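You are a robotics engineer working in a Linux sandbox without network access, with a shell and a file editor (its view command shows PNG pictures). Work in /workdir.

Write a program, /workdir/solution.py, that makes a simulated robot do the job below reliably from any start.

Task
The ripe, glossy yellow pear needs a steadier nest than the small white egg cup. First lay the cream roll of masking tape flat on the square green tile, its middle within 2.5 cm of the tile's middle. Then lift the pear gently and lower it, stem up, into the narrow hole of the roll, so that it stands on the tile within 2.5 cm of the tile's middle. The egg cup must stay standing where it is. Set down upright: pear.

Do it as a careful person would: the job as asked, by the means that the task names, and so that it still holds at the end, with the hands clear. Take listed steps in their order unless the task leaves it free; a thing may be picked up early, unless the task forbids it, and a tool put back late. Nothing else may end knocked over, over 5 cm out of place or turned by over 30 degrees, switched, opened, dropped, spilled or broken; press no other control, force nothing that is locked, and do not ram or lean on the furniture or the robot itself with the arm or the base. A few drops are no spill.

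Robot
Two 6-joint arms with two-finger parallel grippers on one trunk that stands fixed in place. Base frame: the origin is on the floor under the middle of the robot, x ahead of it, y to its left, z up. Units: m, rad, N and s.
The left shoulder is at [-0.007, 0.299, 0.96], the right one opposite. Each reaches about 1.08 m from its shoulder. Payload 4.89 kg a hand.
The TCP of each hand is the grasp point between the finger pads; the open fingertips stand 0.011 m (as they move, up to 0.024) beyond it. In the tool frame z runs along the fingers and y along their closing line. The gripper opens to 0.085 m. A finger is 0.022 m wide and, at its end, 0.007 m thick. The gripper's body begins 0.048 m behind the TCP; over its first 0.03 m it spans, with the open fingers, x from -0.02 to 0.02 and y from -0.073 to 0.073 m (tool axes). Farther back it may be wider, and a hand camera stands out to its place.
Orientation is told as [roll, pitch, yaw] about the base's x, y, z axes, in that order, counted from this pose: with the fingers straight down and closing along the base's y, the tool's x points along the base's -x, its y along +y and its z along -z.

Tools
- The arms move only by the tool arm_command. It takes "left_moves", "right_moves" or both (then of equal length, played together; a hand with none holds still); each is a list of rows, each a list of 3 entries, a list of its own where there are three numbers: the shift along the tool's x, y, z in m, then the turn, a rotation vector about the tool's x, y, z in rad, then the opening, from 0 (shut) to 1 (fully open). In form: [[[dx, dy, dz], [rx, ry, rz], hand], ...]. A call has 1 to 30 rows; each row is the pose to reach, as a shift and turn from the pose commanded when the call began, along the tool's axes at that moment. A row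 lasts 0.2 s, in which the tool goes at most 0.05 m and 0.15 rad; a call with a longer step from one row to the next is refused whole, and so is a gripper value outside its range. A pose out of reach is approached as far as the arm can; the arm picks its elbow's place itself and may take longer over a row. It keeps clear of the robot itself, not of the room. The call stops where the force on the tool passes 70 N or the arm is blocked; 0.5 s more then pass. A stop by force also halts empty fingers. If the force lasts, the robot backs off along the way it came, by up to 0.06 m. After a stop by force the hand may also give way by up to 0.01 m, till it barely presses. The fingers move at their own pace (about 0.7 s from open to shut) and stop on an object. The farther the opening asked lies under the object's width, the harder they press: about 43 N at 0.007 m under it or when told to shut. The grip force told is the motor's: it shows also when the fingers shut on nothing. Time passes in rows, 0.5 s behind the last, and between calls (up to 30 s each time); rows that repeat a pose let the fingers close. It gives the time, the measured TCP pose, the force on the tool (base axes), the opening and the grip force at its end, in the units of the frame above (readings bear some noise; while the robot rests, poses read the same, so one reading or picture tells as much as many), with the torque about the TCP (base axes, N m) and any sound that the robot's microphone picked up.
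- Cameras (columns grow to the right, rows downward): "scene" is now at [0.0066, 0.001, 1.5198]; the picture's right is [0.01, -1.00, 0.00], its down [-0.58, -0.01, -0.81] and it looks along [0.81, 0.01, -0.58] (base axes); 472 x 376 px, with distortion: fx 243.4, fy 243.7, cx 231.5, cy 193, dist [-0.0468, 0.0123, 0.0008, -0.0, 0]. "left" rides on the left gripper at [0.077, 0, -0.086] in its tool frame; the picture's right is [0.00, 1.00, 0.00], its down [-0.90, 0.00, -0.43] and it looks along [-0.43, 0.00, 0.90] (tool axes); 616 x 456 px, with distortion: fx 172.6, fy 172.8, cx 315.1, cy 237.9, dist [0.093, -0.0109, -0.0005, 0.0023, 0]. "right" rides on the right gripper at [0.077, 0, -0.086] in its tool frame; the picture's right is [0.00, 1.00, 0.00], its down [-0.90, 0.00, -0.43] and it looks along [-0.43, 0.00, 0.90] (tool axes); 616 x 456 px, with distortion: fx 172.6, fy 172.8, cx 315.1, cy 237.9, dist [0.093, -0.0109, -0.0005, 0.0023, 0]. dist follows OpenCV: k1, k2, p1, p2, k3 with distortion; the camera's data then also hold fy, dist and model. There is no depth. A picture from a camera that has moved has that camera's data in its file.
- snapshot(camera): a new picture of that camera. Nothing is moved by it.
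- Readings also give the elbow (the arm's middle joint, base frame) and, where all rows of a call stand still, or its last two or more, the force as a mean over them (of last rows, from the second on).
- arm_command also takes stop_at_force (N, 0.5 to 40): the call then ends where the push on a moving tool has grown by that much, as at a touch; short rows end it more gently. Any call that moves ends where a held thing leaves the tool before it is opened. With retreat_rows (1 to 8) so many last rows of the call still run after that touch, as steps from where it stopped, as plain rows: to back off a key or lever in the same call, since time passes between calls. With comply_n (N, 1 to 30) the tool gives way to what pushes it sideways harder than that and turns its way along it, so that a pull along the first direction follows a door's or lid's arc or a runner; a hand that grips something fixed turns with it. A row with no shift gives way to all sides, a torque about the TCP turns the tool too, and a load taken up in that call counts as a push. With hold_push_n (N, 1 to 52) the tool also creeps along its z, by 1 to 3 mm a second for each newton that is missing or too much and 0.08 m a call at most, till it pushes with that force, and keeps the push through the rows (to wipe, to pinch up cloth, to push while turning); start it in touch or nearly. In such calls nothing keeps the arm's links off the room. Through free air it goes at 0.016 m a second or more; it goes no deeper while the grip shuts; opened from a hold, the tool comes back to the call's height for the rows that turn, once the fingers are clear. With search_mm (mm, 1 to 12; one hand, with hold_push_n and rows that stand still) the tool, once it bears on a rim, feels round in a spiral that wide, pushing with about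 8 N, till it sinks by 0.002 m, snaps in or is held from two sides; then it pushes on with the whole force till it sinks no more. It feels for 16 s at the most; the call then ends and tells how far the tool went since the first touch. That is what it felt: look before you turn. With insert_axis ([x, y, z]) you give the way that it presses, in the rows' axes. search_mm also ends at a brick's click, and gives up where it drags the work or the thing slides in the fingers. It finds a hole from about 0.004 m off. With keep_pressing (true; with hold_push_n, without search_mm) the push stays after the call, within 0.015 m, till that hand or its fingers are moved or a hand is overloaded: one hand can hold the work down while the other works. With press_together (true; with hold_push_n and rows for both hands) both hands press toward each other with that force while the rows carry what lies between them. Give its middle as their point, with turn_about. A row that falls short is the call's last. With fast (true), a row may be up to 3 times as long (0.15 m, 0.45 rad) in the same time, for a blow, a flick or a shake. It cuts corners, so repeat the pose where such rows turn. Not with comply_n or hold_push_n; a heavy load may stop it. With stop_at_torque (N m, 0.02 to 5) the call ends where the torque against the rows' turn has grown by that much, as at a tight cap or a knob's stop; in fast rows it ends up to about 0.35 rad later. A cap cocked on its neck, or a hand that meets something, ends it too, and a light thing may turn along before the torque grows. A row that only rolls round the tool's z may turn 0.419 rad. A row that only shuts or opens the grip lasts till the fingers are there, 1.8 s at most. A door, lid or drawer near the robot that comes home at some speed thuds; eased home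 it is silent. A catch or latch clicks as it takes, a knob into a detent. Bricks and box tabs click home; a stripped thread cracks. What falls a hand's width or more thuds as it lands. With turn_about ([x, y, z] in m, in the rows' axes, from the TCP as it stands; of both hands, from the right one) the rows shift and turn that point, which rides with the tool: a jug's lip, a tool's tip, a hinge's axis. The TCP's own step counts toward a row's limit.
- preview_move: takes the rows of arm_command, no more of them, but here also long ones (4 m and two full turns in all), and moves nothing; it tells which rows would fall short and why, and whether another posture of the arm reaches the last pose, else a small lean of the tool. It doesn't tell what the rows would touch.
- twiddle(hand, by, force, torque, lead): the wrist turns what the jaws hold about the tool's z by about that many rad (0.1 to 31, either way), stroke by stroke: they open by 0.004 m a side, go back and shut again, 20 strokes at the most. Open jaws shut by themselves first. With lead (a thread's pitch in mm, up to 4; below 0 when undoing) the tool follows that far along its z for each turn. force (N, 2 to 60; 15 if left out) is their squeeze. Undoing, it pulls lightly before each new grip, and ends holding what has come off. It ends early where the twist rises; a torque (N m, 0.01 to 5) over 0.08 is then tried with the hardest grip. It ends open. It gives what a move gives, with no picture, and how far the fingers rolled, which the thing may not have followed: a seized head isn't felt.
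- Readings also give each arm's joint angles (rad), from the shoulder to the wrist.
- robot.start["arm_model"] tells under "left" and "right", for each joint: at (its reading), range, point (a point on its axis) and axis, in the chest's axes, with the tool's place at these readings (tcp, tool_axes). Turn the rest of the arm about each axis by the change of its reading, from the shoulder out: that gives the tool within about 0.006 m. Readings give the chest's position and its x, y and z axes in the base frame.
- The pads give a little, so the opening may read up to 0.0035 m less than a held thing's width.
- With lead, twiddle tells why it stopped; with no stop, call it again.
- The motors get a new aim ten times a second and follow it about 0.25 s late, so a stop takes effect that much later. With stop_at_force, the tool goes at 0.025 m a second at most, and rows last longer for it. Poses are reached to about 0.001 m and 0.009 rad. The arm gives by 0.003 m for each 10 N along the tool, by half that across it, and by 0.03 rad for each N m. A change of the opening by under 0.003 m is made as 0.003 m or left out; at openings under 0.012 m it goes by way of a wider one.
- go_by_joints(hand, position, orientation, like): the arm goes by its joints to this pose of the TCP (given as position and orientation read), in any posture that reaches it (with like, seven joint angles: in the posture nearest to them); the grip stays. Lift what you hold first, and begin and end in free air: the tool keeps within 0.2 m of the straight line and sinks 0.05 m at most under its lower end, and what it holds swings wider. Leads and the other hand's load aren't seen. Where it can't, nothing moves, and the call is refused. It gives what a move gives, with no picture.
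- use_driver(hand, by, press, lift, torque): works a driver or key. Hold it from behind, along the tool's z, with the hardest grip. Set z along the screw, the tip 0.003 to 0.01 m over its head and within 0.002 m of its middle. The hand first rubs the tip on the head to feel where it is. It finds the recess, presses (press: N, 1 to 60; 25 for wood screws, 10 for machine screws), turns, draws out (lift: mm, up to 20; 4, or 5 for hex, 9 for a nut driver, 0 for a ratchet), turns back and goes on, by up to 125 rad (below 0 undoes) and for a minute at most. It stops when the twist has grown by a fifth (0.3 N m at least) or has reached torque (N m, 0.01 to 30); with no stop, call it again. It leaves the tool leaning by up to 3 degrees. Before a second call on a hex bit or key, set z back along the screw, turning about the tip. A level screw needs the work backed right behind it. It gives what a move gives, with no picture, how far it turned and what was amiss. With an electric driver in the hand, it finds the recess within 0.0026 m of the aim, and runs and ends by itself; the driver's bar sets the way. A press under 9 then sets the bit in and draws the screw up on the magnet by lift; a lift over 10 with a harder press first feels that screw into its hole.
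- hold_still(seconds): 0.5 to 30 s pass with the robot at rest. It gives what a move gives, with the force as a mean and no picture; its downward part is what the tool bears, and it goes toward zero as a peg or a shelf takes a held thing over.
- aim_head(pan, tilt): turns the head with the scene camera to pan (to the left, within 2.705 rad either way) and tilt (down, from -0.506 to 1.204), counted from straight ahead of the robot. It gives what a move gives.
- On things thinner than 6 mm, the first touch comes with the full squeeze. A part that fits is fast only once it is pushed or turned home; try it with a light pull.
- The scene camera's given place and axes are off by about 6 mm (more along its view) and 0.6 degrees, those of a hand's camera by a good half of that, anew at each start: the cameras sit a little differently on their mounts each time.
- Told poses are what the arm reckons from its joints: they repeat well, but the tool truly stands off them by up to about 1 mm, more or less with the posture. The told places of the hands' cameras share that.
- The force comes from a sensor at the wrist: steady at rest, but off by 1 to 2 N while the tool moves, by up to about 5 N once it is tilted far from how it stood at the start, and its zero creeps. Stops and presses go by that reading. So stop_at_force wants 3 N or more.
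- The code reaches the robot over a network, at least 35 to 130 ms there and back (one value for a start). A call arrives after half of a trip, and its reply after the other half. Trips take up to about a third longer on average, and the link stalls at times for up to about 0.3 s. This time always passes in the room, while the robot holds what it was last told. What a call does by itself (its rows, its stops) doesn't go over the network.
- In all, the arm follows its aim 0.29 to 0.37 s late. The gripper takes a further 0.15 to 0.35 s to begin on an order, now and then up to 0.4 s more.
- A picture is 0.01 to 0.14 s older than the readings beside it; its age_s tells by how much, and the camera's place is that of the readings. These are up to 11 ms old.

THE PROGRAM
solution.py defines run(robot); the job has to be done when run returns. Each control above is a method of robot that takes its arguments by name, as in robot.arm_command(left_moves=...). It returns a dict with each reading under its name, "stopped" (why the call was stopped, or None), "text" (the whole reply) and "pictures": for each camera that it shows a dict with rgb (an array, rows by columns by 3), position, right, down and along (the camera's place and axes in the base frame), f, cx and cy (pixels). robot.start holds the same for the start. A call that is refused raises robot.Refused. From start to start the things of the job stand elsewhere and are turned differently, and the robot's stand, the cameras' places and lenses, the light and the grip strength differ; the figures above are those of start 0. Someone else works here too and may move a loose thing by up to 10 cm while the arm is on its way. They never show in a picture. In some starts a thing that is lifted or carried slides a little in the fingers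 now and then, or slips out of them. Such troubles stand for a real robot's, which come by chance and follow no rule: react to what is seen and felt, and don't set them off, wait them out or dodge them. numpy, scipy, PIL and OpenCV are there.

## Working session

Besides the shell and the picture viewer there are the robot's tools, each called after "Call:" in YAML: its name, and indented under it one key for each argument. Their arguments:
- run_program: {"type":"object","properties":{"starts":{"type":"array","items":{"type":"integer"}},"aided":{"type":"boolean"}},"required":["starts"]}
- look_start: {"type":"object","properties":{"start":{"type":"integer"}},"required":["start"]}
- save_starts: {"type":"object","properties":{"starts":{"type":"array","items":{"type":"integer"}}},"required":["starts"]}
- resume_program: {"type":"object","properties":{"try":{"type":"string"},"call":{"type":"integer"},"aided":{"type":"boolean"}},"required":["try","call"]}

Start 0 reads:
t: 0.0
left_position: [0.377, 0.092, 1.2642]
left_orientation: [0.0, 0.0, 0.0]
left_wrist_force: [0.0, 0.0, 0.0]
left_moment: [0.0, 0.0, 0.0]
left_width: 0.0852
left_gripper_force: 0.0
left_joint angles: [0.504, -0.086, 0.0, 1.339, 1.253, 1.571, 0.504]
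left_elbow: [0.0252, 0.431, 1.3831]
right_position: [0.4862, -0.2789, 1.2288]
right_orientation: [0.0, -0.002, 0.002]
right_wrist_force: [0.0, 0.0, 0.0]
right_moment: [0.0, 0.0, 0.0]
right_width: 0.0852
right_gripper_force: 0.1
right_joint angles: [0.016, -0.126, 0.0, 1.468, 1.342, 1.571, 0.014]
right_elbow: [0.006, -0.4139, 1.3821]
chest position: [0.0001, 0.0001, 0.9599]
chest axes: [[1.0, 0.0, 0.0], [0.0, 1.0, 0.0], [0.0, 0.0, 1.0]]
head pan, tilt: [0.012, 0.618]
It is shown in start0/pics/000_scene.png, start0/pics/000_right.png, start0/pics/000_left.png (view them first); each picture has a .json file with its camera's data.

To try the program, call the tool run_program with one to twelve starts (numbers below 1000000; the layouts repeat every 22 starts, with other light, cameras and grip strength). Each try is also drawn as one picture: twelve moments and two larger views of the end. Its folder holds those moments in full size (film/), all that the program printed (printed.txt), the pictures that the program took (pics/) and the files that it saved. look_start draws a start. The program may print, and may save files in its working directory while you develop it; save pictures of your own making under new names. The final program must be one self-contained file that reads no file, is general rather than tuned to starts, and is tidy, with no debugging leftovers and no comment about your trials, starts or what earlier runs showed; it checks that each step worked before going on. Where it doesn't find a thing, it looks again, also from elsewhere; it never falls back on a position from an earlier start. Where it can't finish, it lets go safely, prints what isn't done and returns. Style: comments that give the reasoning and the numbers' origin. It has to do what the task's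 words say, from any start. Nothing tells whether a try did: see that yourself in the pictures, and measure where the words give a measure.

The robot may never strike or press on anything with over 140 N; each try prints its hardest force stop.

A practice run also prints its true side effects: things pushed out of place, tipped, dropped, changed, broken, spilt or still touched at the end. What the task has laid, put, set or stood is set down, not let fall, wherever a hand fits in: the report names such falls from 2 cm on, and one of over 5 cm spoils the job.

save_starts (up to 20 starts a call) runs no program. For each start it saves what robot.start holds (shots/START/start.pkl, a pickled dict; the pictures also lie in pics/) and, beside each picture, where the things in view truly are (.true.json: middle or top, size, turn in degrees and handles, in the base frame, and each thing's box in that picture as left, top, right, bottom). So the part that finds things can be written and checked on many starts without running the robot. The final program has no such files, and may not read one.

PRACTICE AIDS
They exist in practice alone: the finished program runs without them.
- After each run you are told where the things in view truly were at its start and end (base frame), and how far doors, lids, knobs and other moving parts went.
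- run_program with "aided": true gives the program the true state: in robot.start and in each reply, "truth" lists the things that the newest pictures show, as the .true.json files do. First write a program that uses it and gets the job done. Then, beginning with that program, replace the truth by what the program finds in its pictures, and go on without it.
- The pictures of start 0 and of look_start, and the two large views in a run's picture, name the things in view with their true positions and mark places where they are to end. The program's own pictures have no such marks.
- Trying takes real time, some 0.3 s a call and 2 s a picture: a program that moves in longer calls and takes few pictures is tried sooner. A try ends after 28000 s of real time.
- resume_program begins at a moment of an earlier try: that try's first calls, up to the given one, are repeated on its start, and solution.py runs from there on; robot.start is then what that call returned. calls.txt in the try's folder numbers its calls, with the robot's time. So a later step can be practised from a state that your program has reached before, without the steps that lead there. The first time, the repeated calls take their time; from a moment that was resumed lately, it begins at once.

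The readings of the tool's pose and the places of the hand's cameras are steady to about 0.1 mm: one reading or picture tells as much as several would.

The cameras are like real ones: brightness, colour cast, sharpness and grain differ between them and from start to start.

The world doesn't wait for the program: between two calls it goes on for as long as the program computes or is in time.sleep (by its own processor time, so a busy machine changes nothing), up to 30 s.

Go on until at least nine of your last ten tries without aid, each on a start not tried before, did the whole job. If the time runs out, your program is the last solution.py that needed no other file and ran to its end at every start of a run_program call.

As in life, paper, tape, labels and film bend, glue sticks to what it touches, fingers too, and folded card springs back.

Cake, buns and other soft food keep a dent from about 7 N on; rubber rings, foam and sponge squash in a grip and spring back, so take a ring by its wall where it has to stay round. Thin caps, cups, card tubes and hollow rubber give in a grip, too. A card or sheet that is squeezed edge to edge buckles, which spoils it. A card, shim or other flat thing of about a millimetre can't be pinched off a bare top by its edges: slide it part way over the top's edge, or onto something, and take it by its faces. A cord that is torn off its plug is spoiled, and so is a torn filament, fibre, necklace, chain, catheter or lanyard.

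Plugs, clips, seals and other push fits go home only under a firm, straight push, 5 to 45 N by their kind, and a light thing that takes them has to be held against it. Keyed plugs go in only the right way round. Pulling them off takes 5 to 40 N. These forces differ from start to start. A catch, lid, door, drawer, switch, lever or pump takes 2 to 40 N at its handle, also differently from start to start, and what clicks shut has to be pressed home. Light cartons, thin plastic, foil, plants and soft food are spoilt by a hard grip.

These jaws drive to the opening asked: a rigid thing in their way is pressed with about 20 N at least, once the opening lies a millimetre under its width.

```bash
cd /workdir; ls -laR . | head -50; cat start0/pics/*.json; nproc; python3 -V; python3 -c "import cv2, scipy, numpy; print(cv2.__version__, scipy.__version__, numpy.__version__)"; pip list 2>/dev/null
```

```text
.:
total 16
drwxr-xr-x  4 agent agent 4096 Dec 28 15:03 .
drwxr-xr-x 22 root  root  4096 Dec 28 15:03 ..
drwxr-xr-x  2 agent agent 4096 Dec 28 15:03 pics
drwxr-xr-x  3 agent agent 4096 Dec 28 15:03 start0

./pics:
total 8
drwxr-xr-x 2 agent agent 4096 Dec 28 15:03 .
drwxr-xr-x 4 agent agent 4096 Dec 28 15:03 ..

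./start0:
total 12
drwxr-xr-x 3 agent agent 4096 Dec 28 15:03 .
drwxr-xr-x 4 agent agent 4096 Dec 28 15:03 ..
drwxr-xr-x 2 agent agent 4096 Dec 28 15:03 pics

./start0/pics:
total 1012
drwxr-xr-x 2 agent agent   4096 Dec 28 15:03 .
drwxr-xr-x 3 agent agent   4096 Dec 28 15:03 ..
-rw-r--r-- 1 agent agent    270 Jan  1  1970 000_left.json
-rw-r--r-- 1 agent agent 372964 Jan  1  1970 000_left.png
-rw-r--r-- 1 agent agent    271 Jan  1  1970 000_right.json
-rw-r--r-- 1 agent agent 414219 Jan  1  1970 000_right.png
-rw-r--r-- 1 agent agent    273 Jan  1  1970 000_scene.json
-rw-r--r-- 1 agent agent 220329 Jan  1  1970 000_scene.png
{"position": [0.3001, 0.0931, 1.3495], "right": [0.0003, 1.0, -0.0012], "down": [0.9029, 0.0002, 0.43], "along": [0.43, -0.0012, -0.9029], "f": 172.6, "cx": 315.1, "cy": 237.9, "fy": 172.8, "dist": [0.093, -0.0109, -0.0005, 0.0023, 0], "model": "radial", "age_s": 0.108}{"position": [0.4096, -0.2793, 1.3152], "right": [-0.0017, 1.0, 0.0], "down": [0.9026, 0.0016, 0.4305], "along": [0.4305, 0.0007, -0.9026], "f": 172.6, "cx": 315.1, "cy": 237.9, "fy": 172.8, "dist": [0.093, -0.0109, -0.0005, 0.0023, 0], "model": "radial", "age_s": 0.117}{"position": [0.0066, 0.001, 1.5198], "right": [0.0116, -0.9999, 0.0], "down": [-0.5799, -0.0067, -0.8147], "along": [0.8146, 0.0094, -0.5799], "f": 243.4, "cx": 231.5, "cy": 193.0, "fy": 243.7, "dist": [-0.0468, 0.0123, 0.0008, -0.0, 0], "model": "radial", "age_s": 0.099}2
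Python 3.13.15
4.12.0 1.16.1 2.3.5
```

View /workdir/start0/pics/000_scene.png

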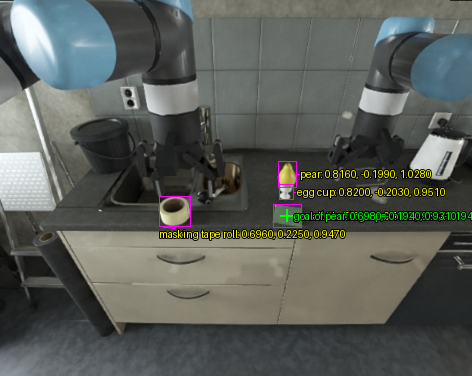

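View /workdir/start0/pics/000_right.png

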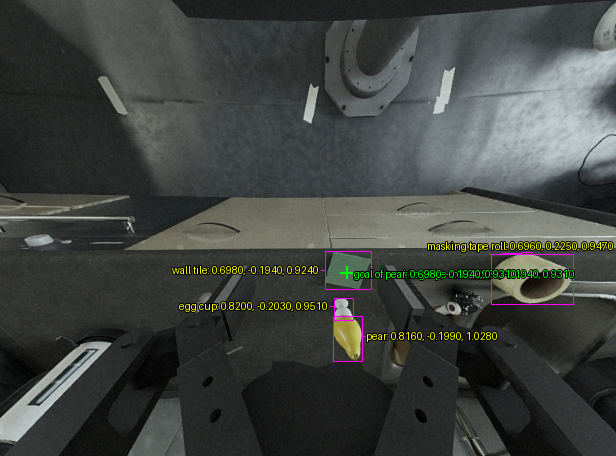

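View /workdir/start0/pics/000_left.png

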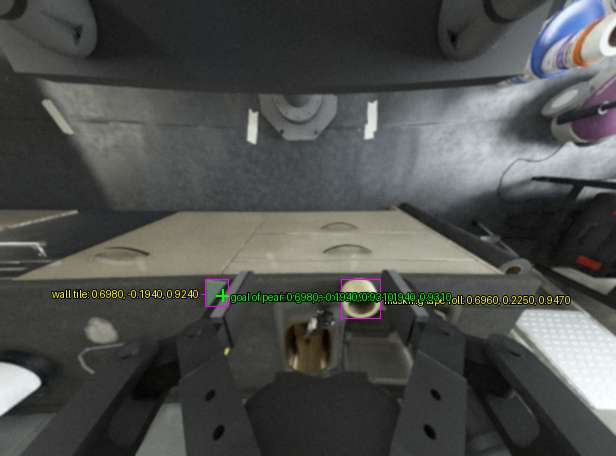

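Call:
save_starts:
  starts: [0,1,2,3,4,5,6,7,8,9,10,11,12,13,14,15,16,17,18,19]

```text
shots/0: start.pkl, pics/000_scene.true.json, pics/000_right.true.json, pics/000_left.true.json
shots/1: start.pkl, pics/000_scene.true.json, pics/000_right.true.json, pics/000_left.true.json
shots/2: start.pkl, pics/000_scene.true.json, pics/000_right.true.json, pics/000_left.true.json
shots/3: start.pkl, pics/000_scene.true.json, pics/000_right.true.json, pics/000_left.true.json
shots/4: start.pkl, pics/000_scene.true.json, pics/000_right.true.json, pics/000_left.true.json
shots/5: start.pkl, pics/000_scene.true.json, pics/000_right.true.json, pics/000_left.true.json
shots/6: start.pkl, pics/000_scene.true.json, pics/000_right.true.json, pics/000_left.true.json
shots/7: start.pkl, pics/000_scene.true.json, pics/000_right.true.json, pics/000_left.true.json
shots/8: start.pkl, pics/000_scene.true.json, pics/000_right.true.json, pics/000_left.true.json
shots/9: start.pkl, pics/000_scene.true.json, pics/000_right.true.json, pics/000_left.true.json
shots/10: start.pkl, pics/000_scene.true.json, pics/000_right.true.json, pics/000_left.true.json
shots/11: start.pkl, pics/000_scene.true.json, pics/000_right.true.json, pics/000_left.true.json
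shots/12: start.pkl, pics/000_scene.true.json, pics/000_right.true.json, pics/000_left.true.json
shots/13: start.pkl, pics/000_scene.true.json, pics/000_right.true.json, pics/000_left.true.json
shots/14: start.pkl, pics/000_scene.true.json, pics/000_right.true.json, pics/000_left.true.json
shots/15: start.pkl, pics/000_scene.true.json, pics/000_right.true.json, pics/000_left.true.json
shots/16: start.pkl, pics/000_scene.true.json, pics/000_right.true.json, pics/000_left.true.json
shots/17: start.pkl, pics/000_scene.true.json, pics/000_right.true.json, pics/000_left.true.json
shots/18: start.pkl, pics/000_scene.true.json, pics/000_right.true.json, pics/000_left.true.json
shots/19: start.pkl, pics/000_scene.true.json, pics/000_right.true.json, pics/000_left.true.json
```

Call:
save_starts:
  starts: [20,21,22,23,24,25,26,27,28,29,30,31,32,33,34,35,36,37,38,39]

```text
shots/20: start.pkl, pics/000_scene.true.json, pics/000_right.true.json, pics/000_left.true.json
shots/21: start.pkl, pics/000_scene.true.json, pics/000_right.true.json, pics/000_left.true.json
shots/22: start.pkl, pics/000_scene.true.json, pics/000_right.true.json, pics/000_left.true.json
shots/23: start.pkl, pics/000_scene.true.json, pics/000_right.true.json, pics/000_left.true.json
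shots/24: start.pkl, pics/000_scene.true.json, pics/000_right.true.json, pics/000_left.true.json
shots/25: start.pkl, pics/000_scene.true.json, pics/000_right.true.json, pics/000_left.true.json
shots/26: start.pkl, pics/000_scene.true.json, pics/000_right.true.json, pics/000_left.true.json
shots/27: start.pkl, pics/000_scene.true.json, pics/000_right.true.json, pics/000_left.true.json
shots/28: start.pkl, pics/000_scene.true.json, pics/000_right.true.json, pics/000_left.true.json
shots/29: start.pkl, pics/000_scene.true.json, pics/000_right.true.json, pics/000_left.true.json
shots/30: start.pkl, pics/000_scene.true.json, pics/000_right.true.json, pics/000_left.true.json
shots/31: start.pkl, pics/000_scene.true.json, pics/000_right.true.json, pics/000_left.true.json
shots/32: start.pkl, pics/000_scene.true.json, pics/000_right.true.json, pics/000_left.true.json
shots/33: start.pkl, pics/000_scene.true.json, pics/000_right.true.json, pics/000_left.true.json
shots/34: start.pkl, pics/000_scene.true.json, pics/000_right.true.json, pics/000_left.true.json
shots/35: start.pkl, pics/000_scene.true.json, pics/000_right.true.json, pics/000_left.true.json
shots/36: start.pkl, pics/000_scene.true.json, pics/000_right.true.json, pics/000_left.true.json
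shots/37: start.pkl, pics/000_scene.true.json, pics/000_right.true.json, pics/000_left.true.json
shots/38: start.pkl, pics/000_scene.true.json, pics/000_right.true.json, pics/000_left.true.json
shots/39: start.pkl, pics/000_scene.true.json, pics/000_right.true.json, pics/000_left.true.json
```

```bash
cd /workdir; ls shots/0 shots/0/pics; cat shots/0/pics/*.true.json; python3 -c "
import pickle
d=pickle.load(open('shots/0/start.pkl','rb'))
for k,v in d.items():
    if k!='pictures': print(repr(k),':',v)
for k,v in d['pictures'].items(): print(k,{a:(b if a!='rgb' else (b.shape,b.dtype)) for a,b in v.items()})
"
```

```text
shots/0:
pics
start.pkl

shots/0/pics:
000_left.json
000_left.png
000_left.true.json
000_right.json
000_right.png
000_right.true.json
000_scene.json
000_scene.png
000_scene.true.json
{"time_s": 0.0, "things": [{"name": "masking tape roll", "centre": [0.696, 0.225, 0.947], "size": [0.104, 0.099, 0.05], "yaw": 0.0, "tilt": 2, "foot_top_z": [0.92, 0.974], "box": [341, 279, 380, 318]}, {"name": "wall tile", "centre": [0.698, -0.194, 0.924], "size": [0.1, 0.1, 0.008], "yaw": 167.0, "tilt": 0, "foot_top_z": [0.92, 0.928], "box": [205, 279, 228, 306]}, {"name": "pear", "centre": [0.816, -0.199, 1.028], "size": [0.069, 0.068, 0.097], "yaw": -46.0, "tilt": 7, "foot_top_z": [0.975, 1.08]}, {"name": "egg cup", "centre": [0.82, -0.203, 0.951], "size": [0.05, 0.05, 0.062], "yaw": -47.0, "tilt": 0, "foot_top_z": [0.92, 0.982]}]}{"time_s": 0.0, "things": [{"name": "masking tape roll", "centre": [0.696, 0.225, 0.947], "size": [0.104, 0.099, 0.05], "yaw": 0.0, "tilt": 2, "foot_top_z": [0.92, 0.974], "box": [491, 254, 573, 304]}, {"name": "wall tile", "centre": [0.698, -0.194, 0.924], "size": [0.1, 0.1, 0.008], "yaw": 167.0, "tilt": 0, "foot_top_z": [0.92, 0.928], "box":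 [325, 251, 371, 289]}, {"name": "pear", "centre": [0.816, -0.199, 1.028], "size": [0.069, 0.068, 0.097], "yaw": -46.0, "tilt": 7, "foot_top_z": [0.975, 1.08], "box": [333, 316, 362, 361]}, {"name": "egg cup", "centre": [0.82, -0.203, 0.951], "size": [0.05, 0.05, 0.062], "yaw": -47.0, "tilt": 0, "foot_top_z": [0.92, 0.982], "box": [334, 298, 353, 320]}]}{"time_s": 0.0, "things": [{"name": "masking tape roll", "centre": [0.696, 0.225, 0.947], "size": [0.104, 0.099, 0.05], "yaw": 0.0, "tilt": 2, "foot_top_z": [0.92, 0.974], "box": [159, 196, 190, 226]}, {"name": "wall tile", "centre": [0.698, -0.194, 0.924], "size": [0.1, 0.1, 0.008], "yaw": 167.0, "tilt": 0, "foot_top_z": [0.92, 0.928], "box": [273, 204, 301, 227]}, {"name": "pear", "centre": [0.816, -0.199, 1.028], "size": [0.069, 0.068, 0.097], "yaw": -46.0, "tilt": 7, "foot_top_z": [0.975, 1.08], "box": [278, 161, 296, 187]}, {"name": "egg cup", "centre": [0.82, -0.203, 0.951], "size": [0.05, 0.05, 0.062], "yaw": -47.0, "tilt": 0, "foot_top_z": [0.92, 0.982], "box": [279, 184, 293, 199]}]}'stopped' : None
'text' : t: 0.0
left_position: [0.377, 0.092, 1.2642]
left_orientation: [0.0, 0.0, 0.0]
left_wrist_force: [0.0, 0.0, 0.0]
left_moment: [0.0, 0.0, 0.0]
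left_width: 0.0852
left_gripper_force: 0.0
left_joint angles: [0.504, -0.086, 0.0, 1.339, 1.253, 1.571, 0.504]
left_elbow: [0.0252, 0.431, 1.3831]
right_position: [0.4862, -0.2789, 1.2288]
right_orientation: [0.0, -0.002, 0.002]
right_wrist_force: [0.0, 0.0, 0.0]
right_moment: [0.0, 0.0, 0.0]
right_width: 0.0852
right_gripper_force: 0.1
right_joint angles: [0.016, -0.126, 0.0, 1.468, 1.342, 1.571, 0.014]
right_elbow: [0.006, -0.4139, 1.3821]
chest position: [0.0001, 0.0001, 0.9599]
chest axes: [[1.0, 0.0, 0.0], [0.0, 1.0, 0.0], [0.0, 0.0, 1.0]]
head pan, tilt: [0.012, 0.618]
't' : 0.0
'left_position' : [0.377, 0.092, 1.2642]
'left_orientation' : [0.0, 0.0, 0.0]
'left_wrist_force' : [0.0, 0.0, 0.0]
'left_moment' : [0.0, 0.0, 0.0]
'left_width' : 0.0852
'left_gripper_force' : 0.0
'left_joint angles' : [0.504, -0.086, 0.0, 1.339, 1.253, 1.571, 0.504]
'left_elbow' : [0.0252, 0.431, 1.3831]
'right_position' : [0.4862, -0.2789, 1.2288]
'right_orientation' : [0.0, -0.002, 0.002]
'right_wrist_force' : [0.0, 0.0, 0.0]
'right_moment' : [0.0, 0.0, 0.0]
'right_width' : 0.0852
'right_gripper_force' : 0.1
'right_joint angles' : [0.016, -0.126, 0.0, 1.468, 1.342, 1.571, 0.014]
'right_elbow' : [0.006, -0.4139, 1.3821]
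'chest position' : [0.0001, 0.0001, 0.9599]
'chest axes' : [[1.0, 0.0, 0.0], [0.0, 1.0, 0.0], [0.0, 0.0, 1.0]]
'head pan, tilt' : [0.012, 0.618]
'arm_model' : {'left': {'at': [0.5044, -0.08587, 0.0, 1.33797, 1.2528, 1.57062, 0.50423], 'range': [[-2.96706, 2.96706], [-1.65806, 1.95477], [0.0, 0.0], [0.03491, 2.86234], [-1.15192, 4.76475], [-2.96706, 2.96706], [-3.05433, 3.05433]], 'point': [[0.06, 0.42, 0.0], [-0.0067, 0.2992, 0.0], [-0.0067, 0.2992, 0.0], [0.0247, 0.4315, 0.4234], [0.3506, 0.2516, 0.5463], [0.2892, 0.1404, 0.5463], [0.3768, 0.092, 0.4463]], 'axis': [[0.0, 0.0, -1.0], [0.4833, 0.8755, 0.0], [0.0, 0.0, 0.0], [0.4833, 0.8755, 0.0], [-0.4833, -0.8755, 0.0], [0.8755, -0.4833, 0.0007], [-0.0005, 0.0005, 1.0]], 'slides': [False, False, False, False, False, False, False], 'tcp': [0.3769, 0.0919, 0.3043], 'tool_axes': [[-1.0, 0.0002, -0.0005], [0.0002, 1.0, -0.0005], [0.0005, -0.0005, -1.0]]}, 'right': {'at': [0.01658, -0.12601, 0.0, 1.4673, 1.34251, 1.5701, 0.01431], 'range': [[-2.96706, 2.96706], [-1.65806, 1.95477], [0.0, 0.0], [0.03491, 2.86234], [-1.15192, 4.76475], [-2.96706, 2.96706], [-3.05433, 3.05433]], 'point': [[0.06, -0.42, 0.0], [0.0577, -0.282, 0.0], [0.0577, -0.282, 0.0], [0.0065, -0.4139, 0.4216], [0.3881, -0.4076, 0.5108], [0.386, -0.2806, 0.5108], [0.4862, -0.2789, 0.411]], 'axis': [[0.0, 0.0, 1.0], [-0.0165, 0.9999, 0.0], [0.0, 0.0, 0.0], [-0.0165, 0.9999, 0.0], [0.0165, -0.9999, 0.0], [-0.9999, -0.0165, -0.0013], [0.0013, 0.0008, -1.0]], 'slides': [False, False, False, False, False, False, False], 'tcp': [0.4863, -0.2788, 0.2689], 'tool_axes': [[-1.0, -0.0021, -0.0013], [-0.0021, 1.0, 0.0008], [0.0013, 0.0008, -1.0]]}}
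scene {'position': array([6.6000e-03, 1.0000e-03, 1.5198e+00]), 'right': array([ 0.0116, -0.9999,  0.    ]), 'down': array([-0.5799, -0.0067, -0.8147]), 'along': array([ 0.8146,  0.0094, -0.5799]), 'f': 243.4, 'cx': 231.5, 'cy': 193.0, 'fy': 243.7, 'dist': array([-0.0468,  0.0123,  0.0008, -0.    ,  0.    ]), 'model': 'radial', 'age_s': 0.099, 'rgb': ((376, 472, 3), dtype('uint8'))}
right {'position': array([ 0.4096, -0.2793,  1.3152]), 'right': array([-0.0017,  1.    ,  0.    ]), 'down': array([0.9026, 0.0016, 0.4305]), 'along': array([ 4.305e-01,  7.000e-04, -9.026e-01]), 'f': 172.6, 'cx': 315.1, 'cy': 237.9, 'fy': 172.8, 'dist': array([ 0.093 , -0.0109, -0.0005,  0.0023,  0.    ]), 'model': 'radial', 'age_s': 0.117, 'rgb': ((456, 616, 3), dtype('uint8'))}
left {'position': array([0.3001, 0.0931, 1.3495]), 'right': array([ 3.0e-04,  1.0e+00, -1.2e-03]), 'down': array([9.029e-01, 2.000e-04, 4.300e-01]), 'along': array([ 0.43  , -0.0012, -0.9029]), 'f': 172.6, 'cx': 315.1, 'cy': 237.9, 'fy': 172.8, 'dist': array([ 0.093 , -0.0109, -0.0005,  0.0023,  0.    ]), 'model': 'radial', 'age_s': 0.108, 'rgb': ((456, 616, 3), dtype('uint8'))}
```

```bash
cd /workdir; mkdir -p dev; cat > dev/tab.py <<'E'
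import json,glob,pickle,sys
for s in range(40):
    T={}
    for f in glob.glob(f'shots/{s}/pics/*.true.json'):
        for t in json.load(open(f))['things']: T[t['name']]=t
    d=pickle.load(open(f'shots/{s}/start.pkl','rb'))
    print(s,'L',d['left_position'],'R',d['right_position'],d['head pan, tilt'],d['chest position'][2],[ (p['rgb'].shape[:2],p['f']) for p in d['pictures'].values()][:2])
    if s<24:
      for n,t in T.items(): print('    ',n[:9],t['centre'],t['size'],t['yaw'],t['tilt'],t['foot_top_z'])
E
python3 dev/tab.py
python3 - <<'E'
from PIL import Image,ImageDraw
for k in range(2):
    M=Image.new('RGB',(4*472,3*376))
    for i in range(12):
        s=k*12+i
        im=Image.open(f'/workdir/shots/{s}/pics/000_scene.png').convert('RGB').resize((472,376))
        ImageDraw.Draw(im).text((5,360),str(s),fill='red')
        M.paste(im,(i%4*472,i//4*376))
    M.save(f'/workdir/dev/m{k}.jpg',quality=90)
E
```

```text
0 L [0.377, 0.092, 1.2642] R [0.4862, -0.2789, 1.2288] [0.012, 0.618] 0.9599 [((376, 472), 243.4), ((456, 616), 172.6)]
     masking t [0.696, 0.225, 0.947] [0.104, 0.099, 0.05] 0.0 2 [0.92, 0.974]
     wall tile [0.698, -0.194, 0.924] [0.1, 0.1, 0.008] 167.0 0 [0.92, 0.928]
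     pear [0.816, -0.199, 1.028] [0.069, 0.068, 0.097] -46.0 7 [0.975, 1.08]
     egg cup [0.82, -0.203, 0.951] [0.05, 0.05, 0.062] -47.0 0 [0.92, 0.982]
1 L [0.3624, 0.1376, 1.2821] R [0.4376, -0.1823, 1.2631] [-0.068, 0.45] 0.9599 [((376, 472), 189.6), ((456, 616), 172.6)]
     masking t [0.646, 0.225, 0.947] [0.104, 0.099, 0.05] 0.0 2 [0.92, 0.974]
     wall tile [0.812, -0.168, 0.924] [0.1, 0.1, 0.008] 111.0 0 [0.92, 0.928]
     pear [1.028, -0.194, 1.028] [0.069, 0.068, 0.097] 11.0 7 [0.975, 1.08]
     egg cup [1.033, -0.193, 0.951] [0.05, 0.05, 0.062] 11.0 0 [0.92, 0.982]
2 L [0.461, 0.1116, 1.2047] R [0.5018, -0.3298, 1.2234] [-0.178, 0.719] 0.9601 [((376, 472), 201.0), ((456, 616), 172.6)]
     masking t [0.596, 0.275, 0.947] [0.104, 0.099, 0.05] 0.0 2 [0.92, 0.974]
     wall tile [0.808, -0.102, 0.924] [0.1, 0.1, 0.008] 22.0 0 [0.92, 0.928]
     pear [0.699, -0.354, 1.028] [0.069, 0.068, 0.097] 54.0 7 [0.975, 1.08]
     egg cup [0.702, -0.35, 0.951] [0.05, 0.05, 0.062] 53.0 0 [0.92, 0.982]Traceback (most recent call last):
  File "/workdir/dev/tab.py", line 9, in <module>
    for n,t in T.items(): print('    ',n[:9],t['centre'],t['size'],t['yaw'],t['tilt'],t['foot_top_z'])
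                                                         ~^^^^^^^^
KeyError: 'size'
```

View /workdir/dev/m0.jpg

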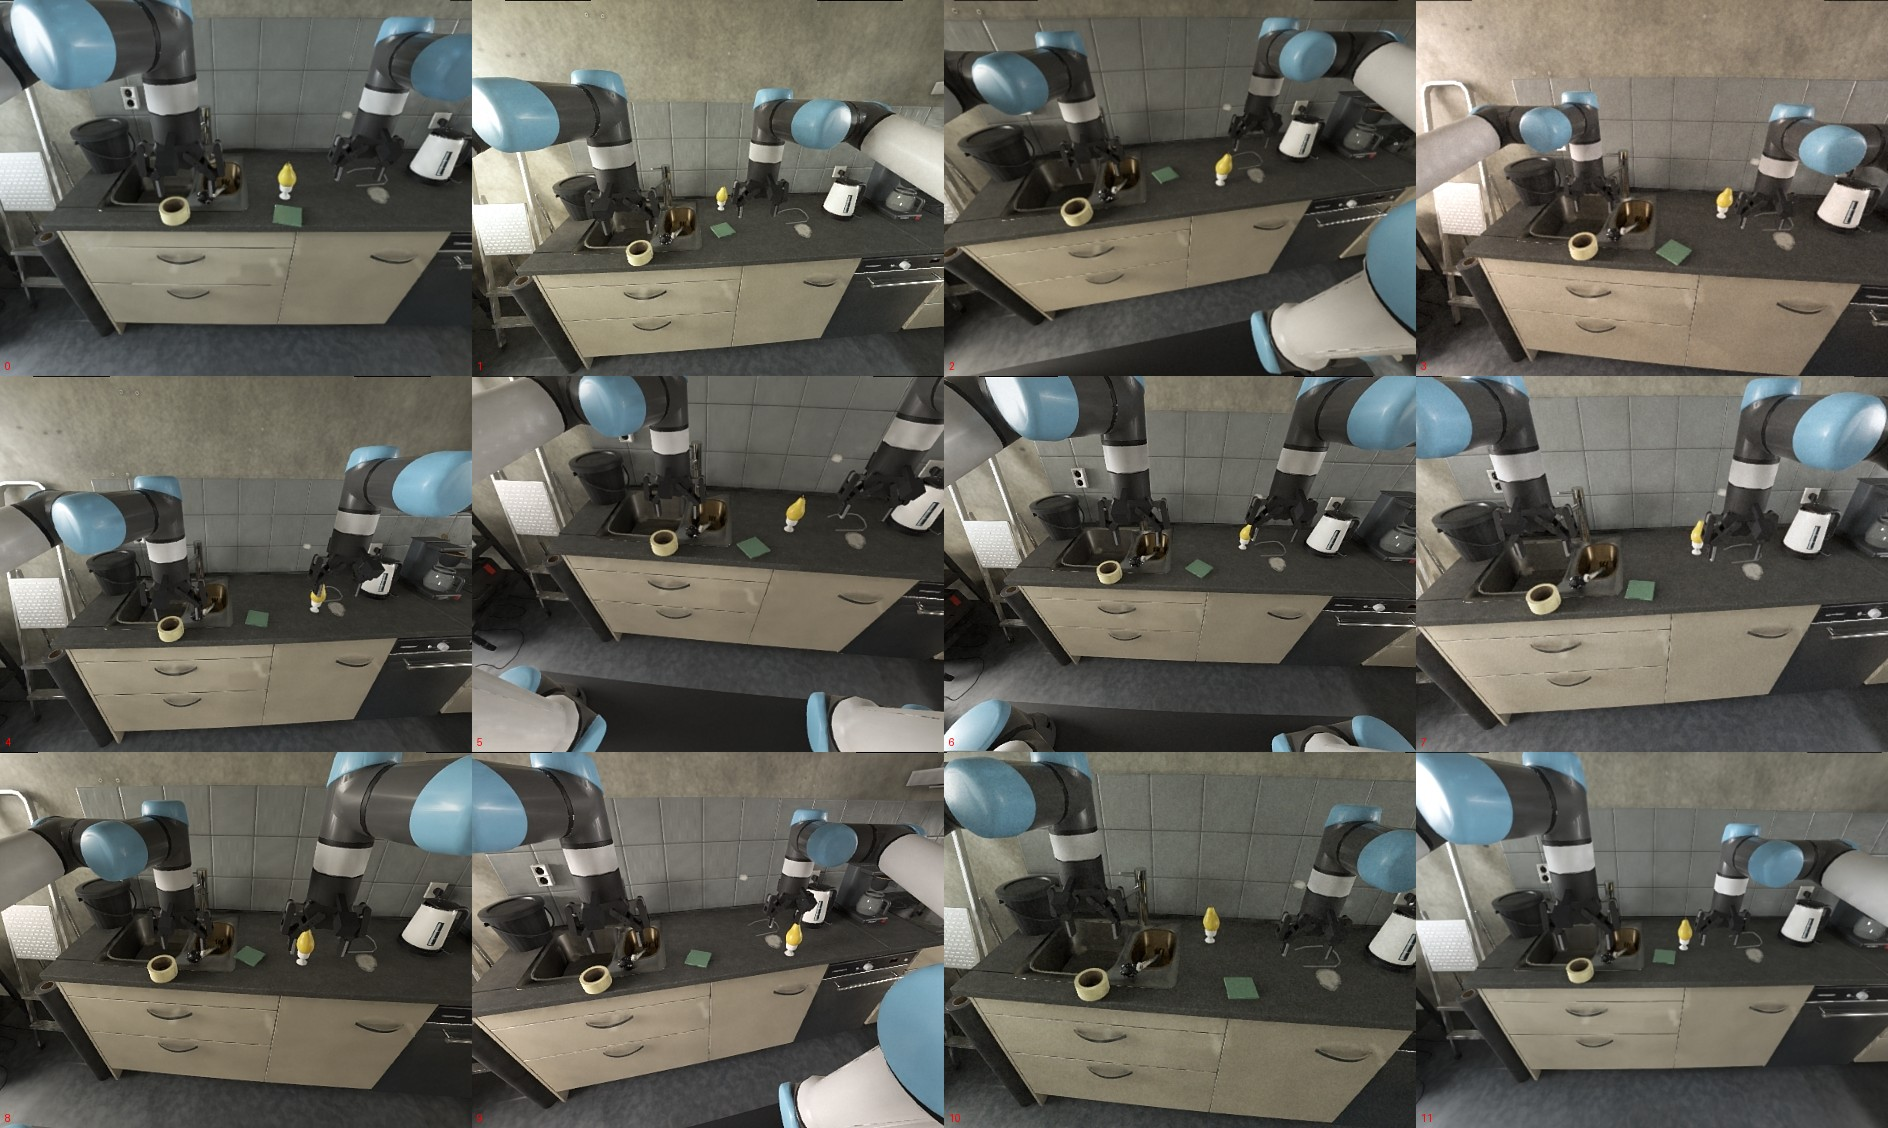

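View /workdir/dev/m1.jpg

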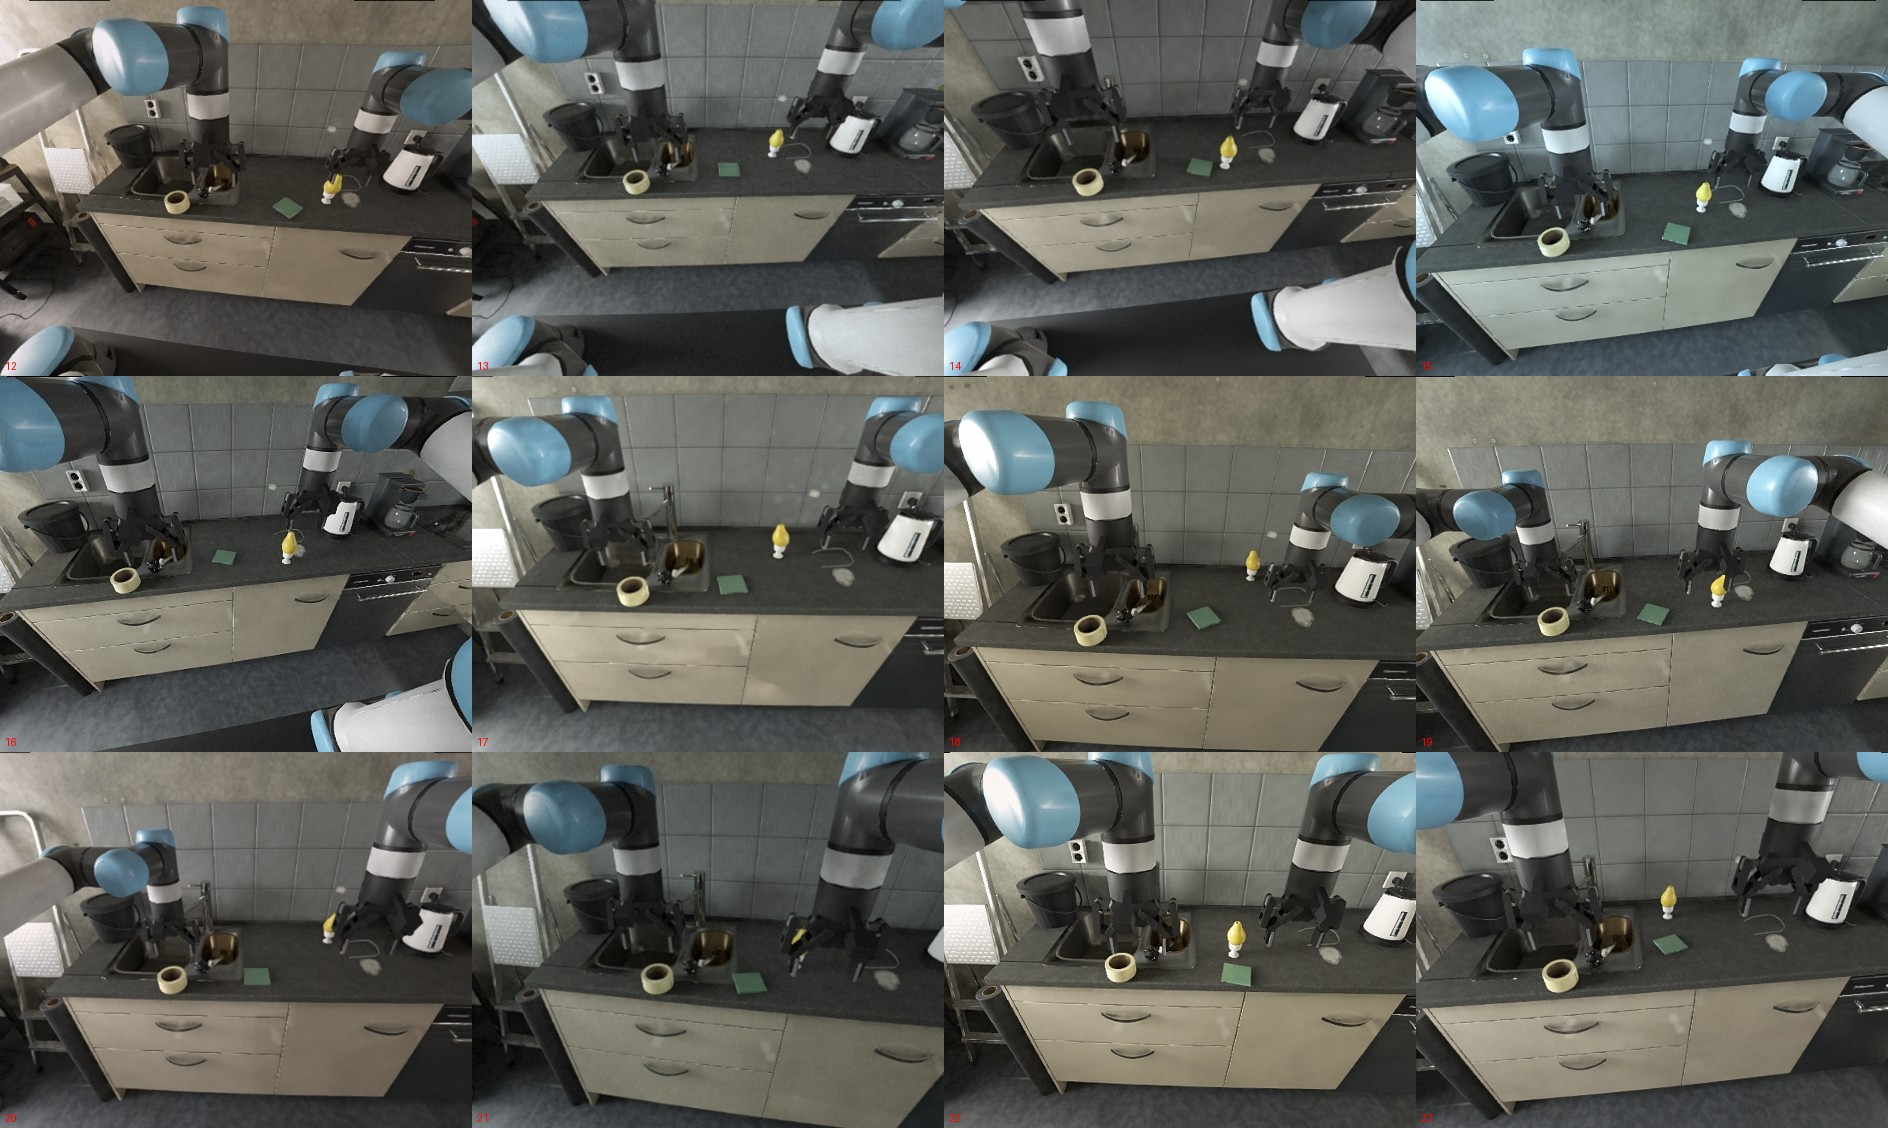

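```bash
cd /workdir; cat > dev/tab.py <<'E'
import json,glob,pickle,sys
oth={}
for s in range(25):
    T={}
    for f in glob.glob(f'shots/{s}/pics/*.true.json'):
        for t in json.load(open(f))['things']: T[t['name']]=t
    d=pickle.load(open(f'shots/{s}/start.pkl','rb'))
    print(s,end=' ')
    for n in ['masking tape roll','wall tile','pear','egg cup']:
        t=T.pop(n); print(n[:4],t['centre'],t['yaw'],t['tilt'],end=' | ')
    print([ (p['f']) for p in d['pictures'].values()][:3])
    for n in T: oth.setdefault(n,[]).append((s,T[n]))
for n in oth: print(n,len(oth[n]),oth[n][0])
E
python3 dev/tab.py
```

```text
0 mask [0.696, 0.225, 0.947] 0.0 2 | wall [0.698, -0.194, 0.924] 167.0 0 | pear [0.816, -0.199, 1.028] -46.0 7 | egg  [0.82, -0.203, 0.951] -47.0 0 | [243.4, 172.6, 172.6]
1 mask [0.646, 0.225, 0.947] 0.0 2 | wall [0.812, -0.168, 0.924] 111.0 0 | pear [1.028, -0.194, 1.028] 11.0 7 | egg  [1.033, -0.193, 0.951] 11.0 0 | [189.6, 172.6, 172.6]
2 mask [0.596, 0.275, 0.947] 0.0 2 | wall [0.808, -0.102, 0.924] 22.0 0 | pear [0.699, -0.354, 1.028] 54.0 7 | egg  [0.702, -0.35, 0.951] 53.0 0 | [201.0, 172.6, 172.6]
3 mask [0.646, 0.325, 0.947] 0.0 2 | wall [0.673, -0.03, 0.924] 54.0 0 | pear [0.945, -0.27, 1.028] 58.0 7 | egg  [0.948, -0.266, 0.951] 57.0 0 | [220.8, 172.6, 172.6]
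4 mask [0.646, 0.225, 0.947] 0.0 2 | wall [0.724, -0.168, 0.924] 162.0 0 | pear [0.78, -0.481, 1.028] 110.0 7 | egg  [0.778, -0.476, 0.951] 110.0 0 | [191.3, 172.6, 172.6]
5 mask [0.646, 0.225, 0.947] 0.0 2 | wall [0.68, -0.139, 0.924] 124.0 0 | pear [0.829, -0.318, 1.028] 77.0 7 | egg  [0.83, -0.313, 0.951] 76.0 0 | [214.1, 172.6, 172.6]
6 mask [0.646, 0.325, 0.947] 0.0 2 | wall [0.722, -0.092, 0.924] -130.0 0 | pear [0.924, -0.357, 1.028] 52.0 7 | egg  [0.927, -0.353, 0.951] 51.0 0 | [190.0, 172.6, 172.6]
7 mask [0.646, 0.325, 0.947] 0.0 2 | wall [0.694, -0.019, 0.924] 169.0 0 | pear [0.95, -0.299, 1.028] 129.0 7 | egg  [0.946, -0.295, 0.951] 129.0 0 | [237.7, 172.6, 172.6]
8 mask [0.646, 0.325, 0.947] 0.0 2 | wall [0.782, -0.008, 0.926] -32.0 1 | pear [0.766, -0.225, 1.028] -178.0 7 | egg  [0.761, -0.225, 0.951] -178.0 0 | [228.5, 172.6, 172.6]
9 mask [0.646, 0.275, 0.947] 0.0 2 | wall [0.721, -0.146, 0.924] -117.0 0 | pear [0.673, -0.577, 1.028] 136.0 7 | egg  [0.669, -0.573, 0.951] 135.0 0 | [207.6, 172.6, 172.6]
10 mask [0.596, 0.325, 0.947] 0.0 2 | wall [0.653, -0.171, 0.924] -175.0 0 | pear [0.946, -0.071, 1.028] -150.0 7 | egg  [0.942, -0.073, 0.951] -151.0 0 | [250.1, 172.6, 172.6]
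11 mask [0.696, 0.275, 0.947] 0.0 2 | wall [0.821, -0.098, 0.924] -10.0 0 | pear [0.902, -0.203, 1.028] 178.0 7 | egg  [0.897, -0.203, 0.951] 178.0 0 | [209.2, 172.6, 172.6]
12 mask [0.646, 0.325, 0.947] 0.0 2 | wall [0.688, -0.181, 0.924] -45.0 0 | pear [0.75, -0.376, 1.028] 39.0 7 | egg  [0.754, -0.372, 0.951] 39.0 0 | [192.3, 172.6, 172.6]
13 mask [0.646, 0.275, 0.947] 0.0 2 | wall [0.755, -0.156, 0.924] 177.0 0 | pear [0.879, -0.413, 1.028] -32.0 7 | egg  [0.883, -0.416, 0.951] -33.0 0 | [189.2, 172.6, 172.6]
14 mask [0.596, 0.275, 0.947] 0.0 2 | wall [0.669, -0.199, 0.924] 66.0 0 | pear [0.668, -0.31, 1.028] -72.0 7 | egg  [0.669, -0.315, 0.951] -73.0 0 | [197.4, 172.6, 172.6]
15 mask [0.596, 0.275, 0.947] 0.0 2 | wall [0.609, -0.211, 0.924] 64.0 0 | pear [0.751, -0.366, 1.028] -35.0 7 | egg  [0.755, -0.369, 0.951] -36.0 0 | [206.3, 172.6, 172.6]
16 mask [0.696, 0.325, 0.947] 0.0 2 | wall [0.827, -0.112, 0.924] -111.0 0 | pear [0.751, -0.407, 1.028] 152.0 6 | egg  [0.747, -0.404, 0.951] 151.0 0 | [204.4, 172.6, 172.6]
17 mask [0.646, 0.275, 0.947] 0.0 2 | wall [0.72, -0.088, 0.924] 98.0 0 | pear [0.934, -0.308, 1.028] -120.0 7 | egg  [0.931, -0.313, 0.951] -121.0 0 | [241.3, 172.6, 172.6]
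18 mask [0.596, 0.325, 0.947] 0.0 2 | wall [0.71, -0.09, 0.924] 28.0 0 | pear [1.028, -0.356, 1.028] -166.0 7 | egg  [1.023, -0.357, 0.951] -167.0 0 | [226.5, 172.6, 172.6]
19 mask [0.696, 0.275, 0.947] 0.0 2 | wall [0.725, -0.109, 0.924] -120.0 0 | pear [0.759, -0.396, 1.026] 81.0 17 | egg  [0.76, -0.387, 0.951] 84.0 0 | [229.4, 172.6, 172.6]
20 mask [0.696, 0.275, 0.947] 0.0 2 | wall [0.752, -0.055, 0.924] 92.0 0 | pear [1.037, -0.429, 1.028] 49.0 7 | egg  [1.04, -0.425, 0.951] 48.0 0 | [235.8, 172.6, 172.6]
21 mask [0.696, 0.275, 0.947] 0.0 2 | wall [0.742, -0.044, 0.926] 104.0 2 | pear [0.878, -0.227, 1.028] 136.0 7 | egg  [0.874, -0.223, 0.951] 136.0 0 | [262.6, 172.6, 172.6]
22 mask [0.696, 0.225, 0.947] 0.0 2 | wall [0.698, -0.194, 0.924] 167.0 0 | pear [0.816, -0.199, 1.028] -46.0 7 | egg  [0.82, -0.203, 0.951] -47.0 0 | [250.8, 172.6, 172.6]
23 mask [0.646, 0.225, 0.947] 0.0 2 | wall [0.812, -0.168, 0.924] 111.0 0 | pear [1.028, -0.194, 1.028] 11.0 7 | egg  [1.033, -0.193, 0.951] 11.0 0 | [255.0, 172.6, 172.6]
24 mask [0.596, 0.275, 0.947] 0.0 2 | wall [0.808, -0.102, 0.924] 22.0 0 | pear [0.699, -0.354, 1.028] 54.0 7 | egg  [0.702, -0.35, 0.951] 53.0 0 | [253.8, 172.6, 172.6]
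steel scourer 11 (2, {'name': 'steel scourer', 'centre': [0.684, 0.17, 0.942], 'corners': [[0.671, 0.195, 0.936], [0.66, 0.155, 0.936], [0.696, 0.144, 0.94], [0.709, 0.184, 0.95]], 'top_z': 0.963, 'box': [323, 273, 352, 300]})
```

```bash
cd /workdir; cat > dev/lib0.py <<'E'
import numpy as np, pickle, cv2
from scipy.spatial.transform import Rotation as Rot
R0=np.diag([-1.,1.,-1.])
def attitude(yaw,lean,spin=0):
    return (Rot.from_euler('z',yaw)*Rot.from_euler('y',-lean)*Rot.from_euler('z',spin)).as_matrix()@R0
class Bot:
    def __init__(s,robot):
        s.r=robot; s.last=robot.start; s.open={h:min(1,s.last[h+'_width']/0.085) for h in('left','right')}; s.T={}; s.note(robot.start); s.n=0
    def note(s,r):
        if 'left_position' in r: s.last=r
        t=r.get('truth')
        if t:
            if isinstance(t,dict): t=t.get('things',[])
            for x in t: s.T[x['name']]=x
        return r
    def pose(s,h):
        return np.array(s.last[h+'_position']),Rot.from_euler('xyz',s.last[h+'_orientation']).as_matrix()@R0
    def move(s,h,p=None,R=None,w=None,step=0.04,turn=0.12,**kw):
        p0,Ra=s.pose(h)
        if p is None:p=p0
        if R is None:R=Ra
        if w is not None: s.open[h]=min(1,w/0.085)
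        d=Ra.T@(np.array(p)-p0); rv=Rot.from_matrix(Ra.T@R).as_rotvec()
        n=int(max(1,np.ceil(np.linalg.norm(d)/step),np.ceil(np.linalg.norm(rv)/turn)))
        n=min(n,30)
        rows=[[(d*(i+1)/n).tolist(),(rv*(i+1)/n).tolist(),s.open[h]] for i in range(n)]
        r=s.note(s.r.arm_command(**{h+'_moves':rows},**kw))
        print('move',h,np.round(p,4),'->',r[h+'_position'],r[h+'_orientation'],'F',r[h+'_wrist_force'],'w',r[h+'_width'],r[h+'_gripper_force'],r['stopped'],list(r.get('pictures',{})))
        return r
    def grip(s,h,w,n=1):
        s.open[h]=min(1,w/0.085)
        r=s.note(s.r.arm_command(**{h+'_moves':[[[0,0,0],[0,0,0],s.open[h]]]*n}))
        print('grip',h,round(w,4),'t',r['t'],'F',r[h+'_wrist_force'],'M',r[h+'_moment'],'w',r[h+'_width'],r[h+'_gripper_force'],r['stopped'])
        return r
    def snap(s,c,tag=''):
        r=s.note(s.r.snapshot(camera=c)); s.n+=1
        pickle.dump(dict(pic=r['pictures'][c],T=dict(s.T),last={k:v for k,v in s.last.items() if k!='pictures'}),open(f'snap{s.n:02d}_{c}_{tag}.pkl','wb'))
        return r
E
cat dev/lib0.py > solution.py; cat >> solution.py <<'E'
def run(robot):
    b=Bot(robot)
    print(robot.start.get('truth'))
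    roll=np.array(b.T['masking tape roll']['centre']); tile=np.array(b.T['wall tile']['centre']); pear=np.array(b.T['pear']['centre'])
    r=b.move('left',roll+[0.02,0,0.12],attitude(0,0)); print(r['text']); print(r.keys())
    r=b.snap('left'); print(r['text'],r.keys())
    b.move('left',roll+[0.05,0,0.06],attitude(0,0)); b.snap('left')
    b.move('left',roll+[-0.03,0,0.08],attitude(0,0.5)); b.snap('left')
    b.move('right',pear+[-0.08,0,0.14],attitude(0,0.3)); b.snap('right')
    b.move('right',pear+[-0.07,0,0.08],attitude(0,0.75)); b.snap('right')
    b.move('right',pear+[-0.065,0,0.03],attitude(0,0.75)); b.snap('right')
    b.move('right',pear+[0,0,0.02],attitude(0,0.75),step=0.02); b.snap('right')
    b.snap('scene')
    r=robot.preview_move(right_moves=[[[0,0,0.5],[0,0,0],1]]); print(r)
E
```

```text
(no output)
```

Call:
run_program:
  starts: [0]
  aided: true

```text
start 0: the program ran to its end; ended at 13 s after 16 calls; force stops 0; side effects: none; picture: runs/003_start0/film.png
truly, at the start (base frame, m): masking tape roll middle [0.696, 0.225, 0.947], turned 0.0 degrees; wall tile middle [0.698, -0.194, 0.924], turned 167.0 degrees; pear middle [0.816, -0.199, 1.028], turned -46.0 degrees; egg cup middle [0.82, -0.203, 0.951], turned -47.0 degrees
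truly, at the end (base frame, m): masking tape roll middle [0.696, 0.225, 0.947], turned 0.0 degrees; wall tile middle [0.698, -0.194, 0.924], turned 167.0 degrees; pear middle [0.816, -0.199, 1.028], turned -46.0 degrees; egg cup middle [0.82, -0.203, 0.951], turned -47.0 degrees; steel scourer middle [0.784, 0.12, 0.942]; dish brush middle [0.923, 0.065, 0.894], turned -9.0 degrees; upper sink drawer middle [0.819, 0.225, 0.611], slid to 0.0 (shut 0.0, open 0.38); tap spout middle [1.1, 0.158, 1.115], turned to 0.0 degrees (shut -45.0, open 50.0)
truly, parts that move: tap spout turns from -45 (shut) to 50 (open) degrees: 0 at the start, 0 to 0 on the way, 0 at the end; upper sink drawer slides from 0 (shut) to 380 (open) mm: 0 at the start, 0 to 0 on the way, 0 at the end; tap lever turns from 0 (shut) to 28 (open) degrees: -0 at the start, -0 to -0 on the way, -0 at the end
t axes', 'head pan, tilt', 'truth', 'pictures'])
taken dict_keys(['stopped', 'text', 'taken', 'truth', 'pictures'])
move left [0.746 0.225 1.007] -> [0.7459, 0.2245, 1.0075] [0.0, 0.0, 0.0] F [-0.8, -0.1, 0.2] w 0.0852 0.2 None []
move left [0.666 0.225 1.027] -> [0.6658, 0.2251, 1.0269] [0.002, -0.502, 0.0] F [-1.4, -2.8, -1.0] w 0.0852 0.0 None []
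move right [ 0.736 -0.199  1.168] -> [0.7362, -0.1991, 1.1679] [-0.002, -0.295, 0.0] F [0.0, -0.3, 0.1] w 0.0852 0.0 None []
move right [ 0.746 -0.199  1.108] -> [0.746, -0.1987, 1.1086] [0.0, -0.754, 0.0] F [0.4, 0.3, 1.1] w 0.0852 0.0 None []
move right [ 0.751 -0.199  1.058] -> [0.7515, -0.1994, 1.057] [0.0, -0.754, 0.0] F [0.6, 0.7, 0.4] w 0.0852 0.0 None []
move right [ 0.816 -0.199  1.048] -> [0.8153, -0.1988, 1.0482] [-0.002, -0.749, 0.0] F [0.8, 0.9, 0.9] w 0.0852 0.0 None []
{'stopped': None, 'text': 'right hand would fall short: row 1 (row 1: joint 3 at its end (1 is at the shoulder); short by 0.094 m and 0.0 rad; no clear posture reaches the last pose from here)', 'right hand would fall short': 'row 1 (row 1: joint 3 at its end (1 is at the shoulder); short by 0.094 m and 0.0 rad; no clear posture reaches the last pose from here)', 'truth': [{'name': 'masking tape roll', 'centre': [0.696, 0.225, 0.947], 'size': [0.104, 0.099, 0.05], 'yaw': 0.0, 'tilt': 2, 'foot_top_z': [0.92, 0.974]}, {'name': 'wall tile', 'centre': [0.698, -0.194, 0.924], 'size': [0.1, 0.1, 0.008], 'yaw': 167.0, 'tilt': 0, 'foot_top_z': [0.92, 0.928]}, {'name': 'pear', 'centre': [0.816, -0.199, 1.028], 'size': [0.069, 0.068, 0.097], 'yaw': -46.0, 'tilt': 7, 'foot_top_z': [0.975, 1.08]}, {'name': 'egg cup', 'centre': [0.82, -0.203, 0.951], 'size': [0.05, 0.05, 0.062], 'yaw': -47.0, 'tilt': 0, 'foot_top_z': [0.92, 0.982]}, {'name': 'steel scourer', 'centre': [0.784, 0.12, 0.942], 'corners': [[0.771, 0.145, 0.936], [0.76, 0.105, 0.936], [0.796, 0.094, 0.94], [0.809, 0.134, 0.95]], 'top_z': 0.963}, {'name': 'dish brush', 'centre': [0.923, 0.065, 0.894], 'size': [0.272, 0.032, 0.039], 'yaw': -9.0, 'tilt': 24, 'foot_top_z': [0.821, 0.968]}, {'name': 'upper sink drawer', 'centre': [0.819, 0.225, 0.611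], 'handles': [[0.633, 0.225, 0.727]], 'moves': 'slides', 'axis': [-1.0, 0.0, 0.0], 'now': 0.0, 'shut_open': [0.0, 0.38]}, {'name': 'tap spout', 'centre': [1.1, 0.158, 1.115], 'handles': [[1.009, 0.186, 1.121]], 'moves': 'turns', 'axis': [0.0, 0.0, 1.0], 'pivot': [1.152, 0.142, 0.923], 'now': 0.0, 'shut_open': [-45.0, 50.0]}], 'pictures': {}}
```

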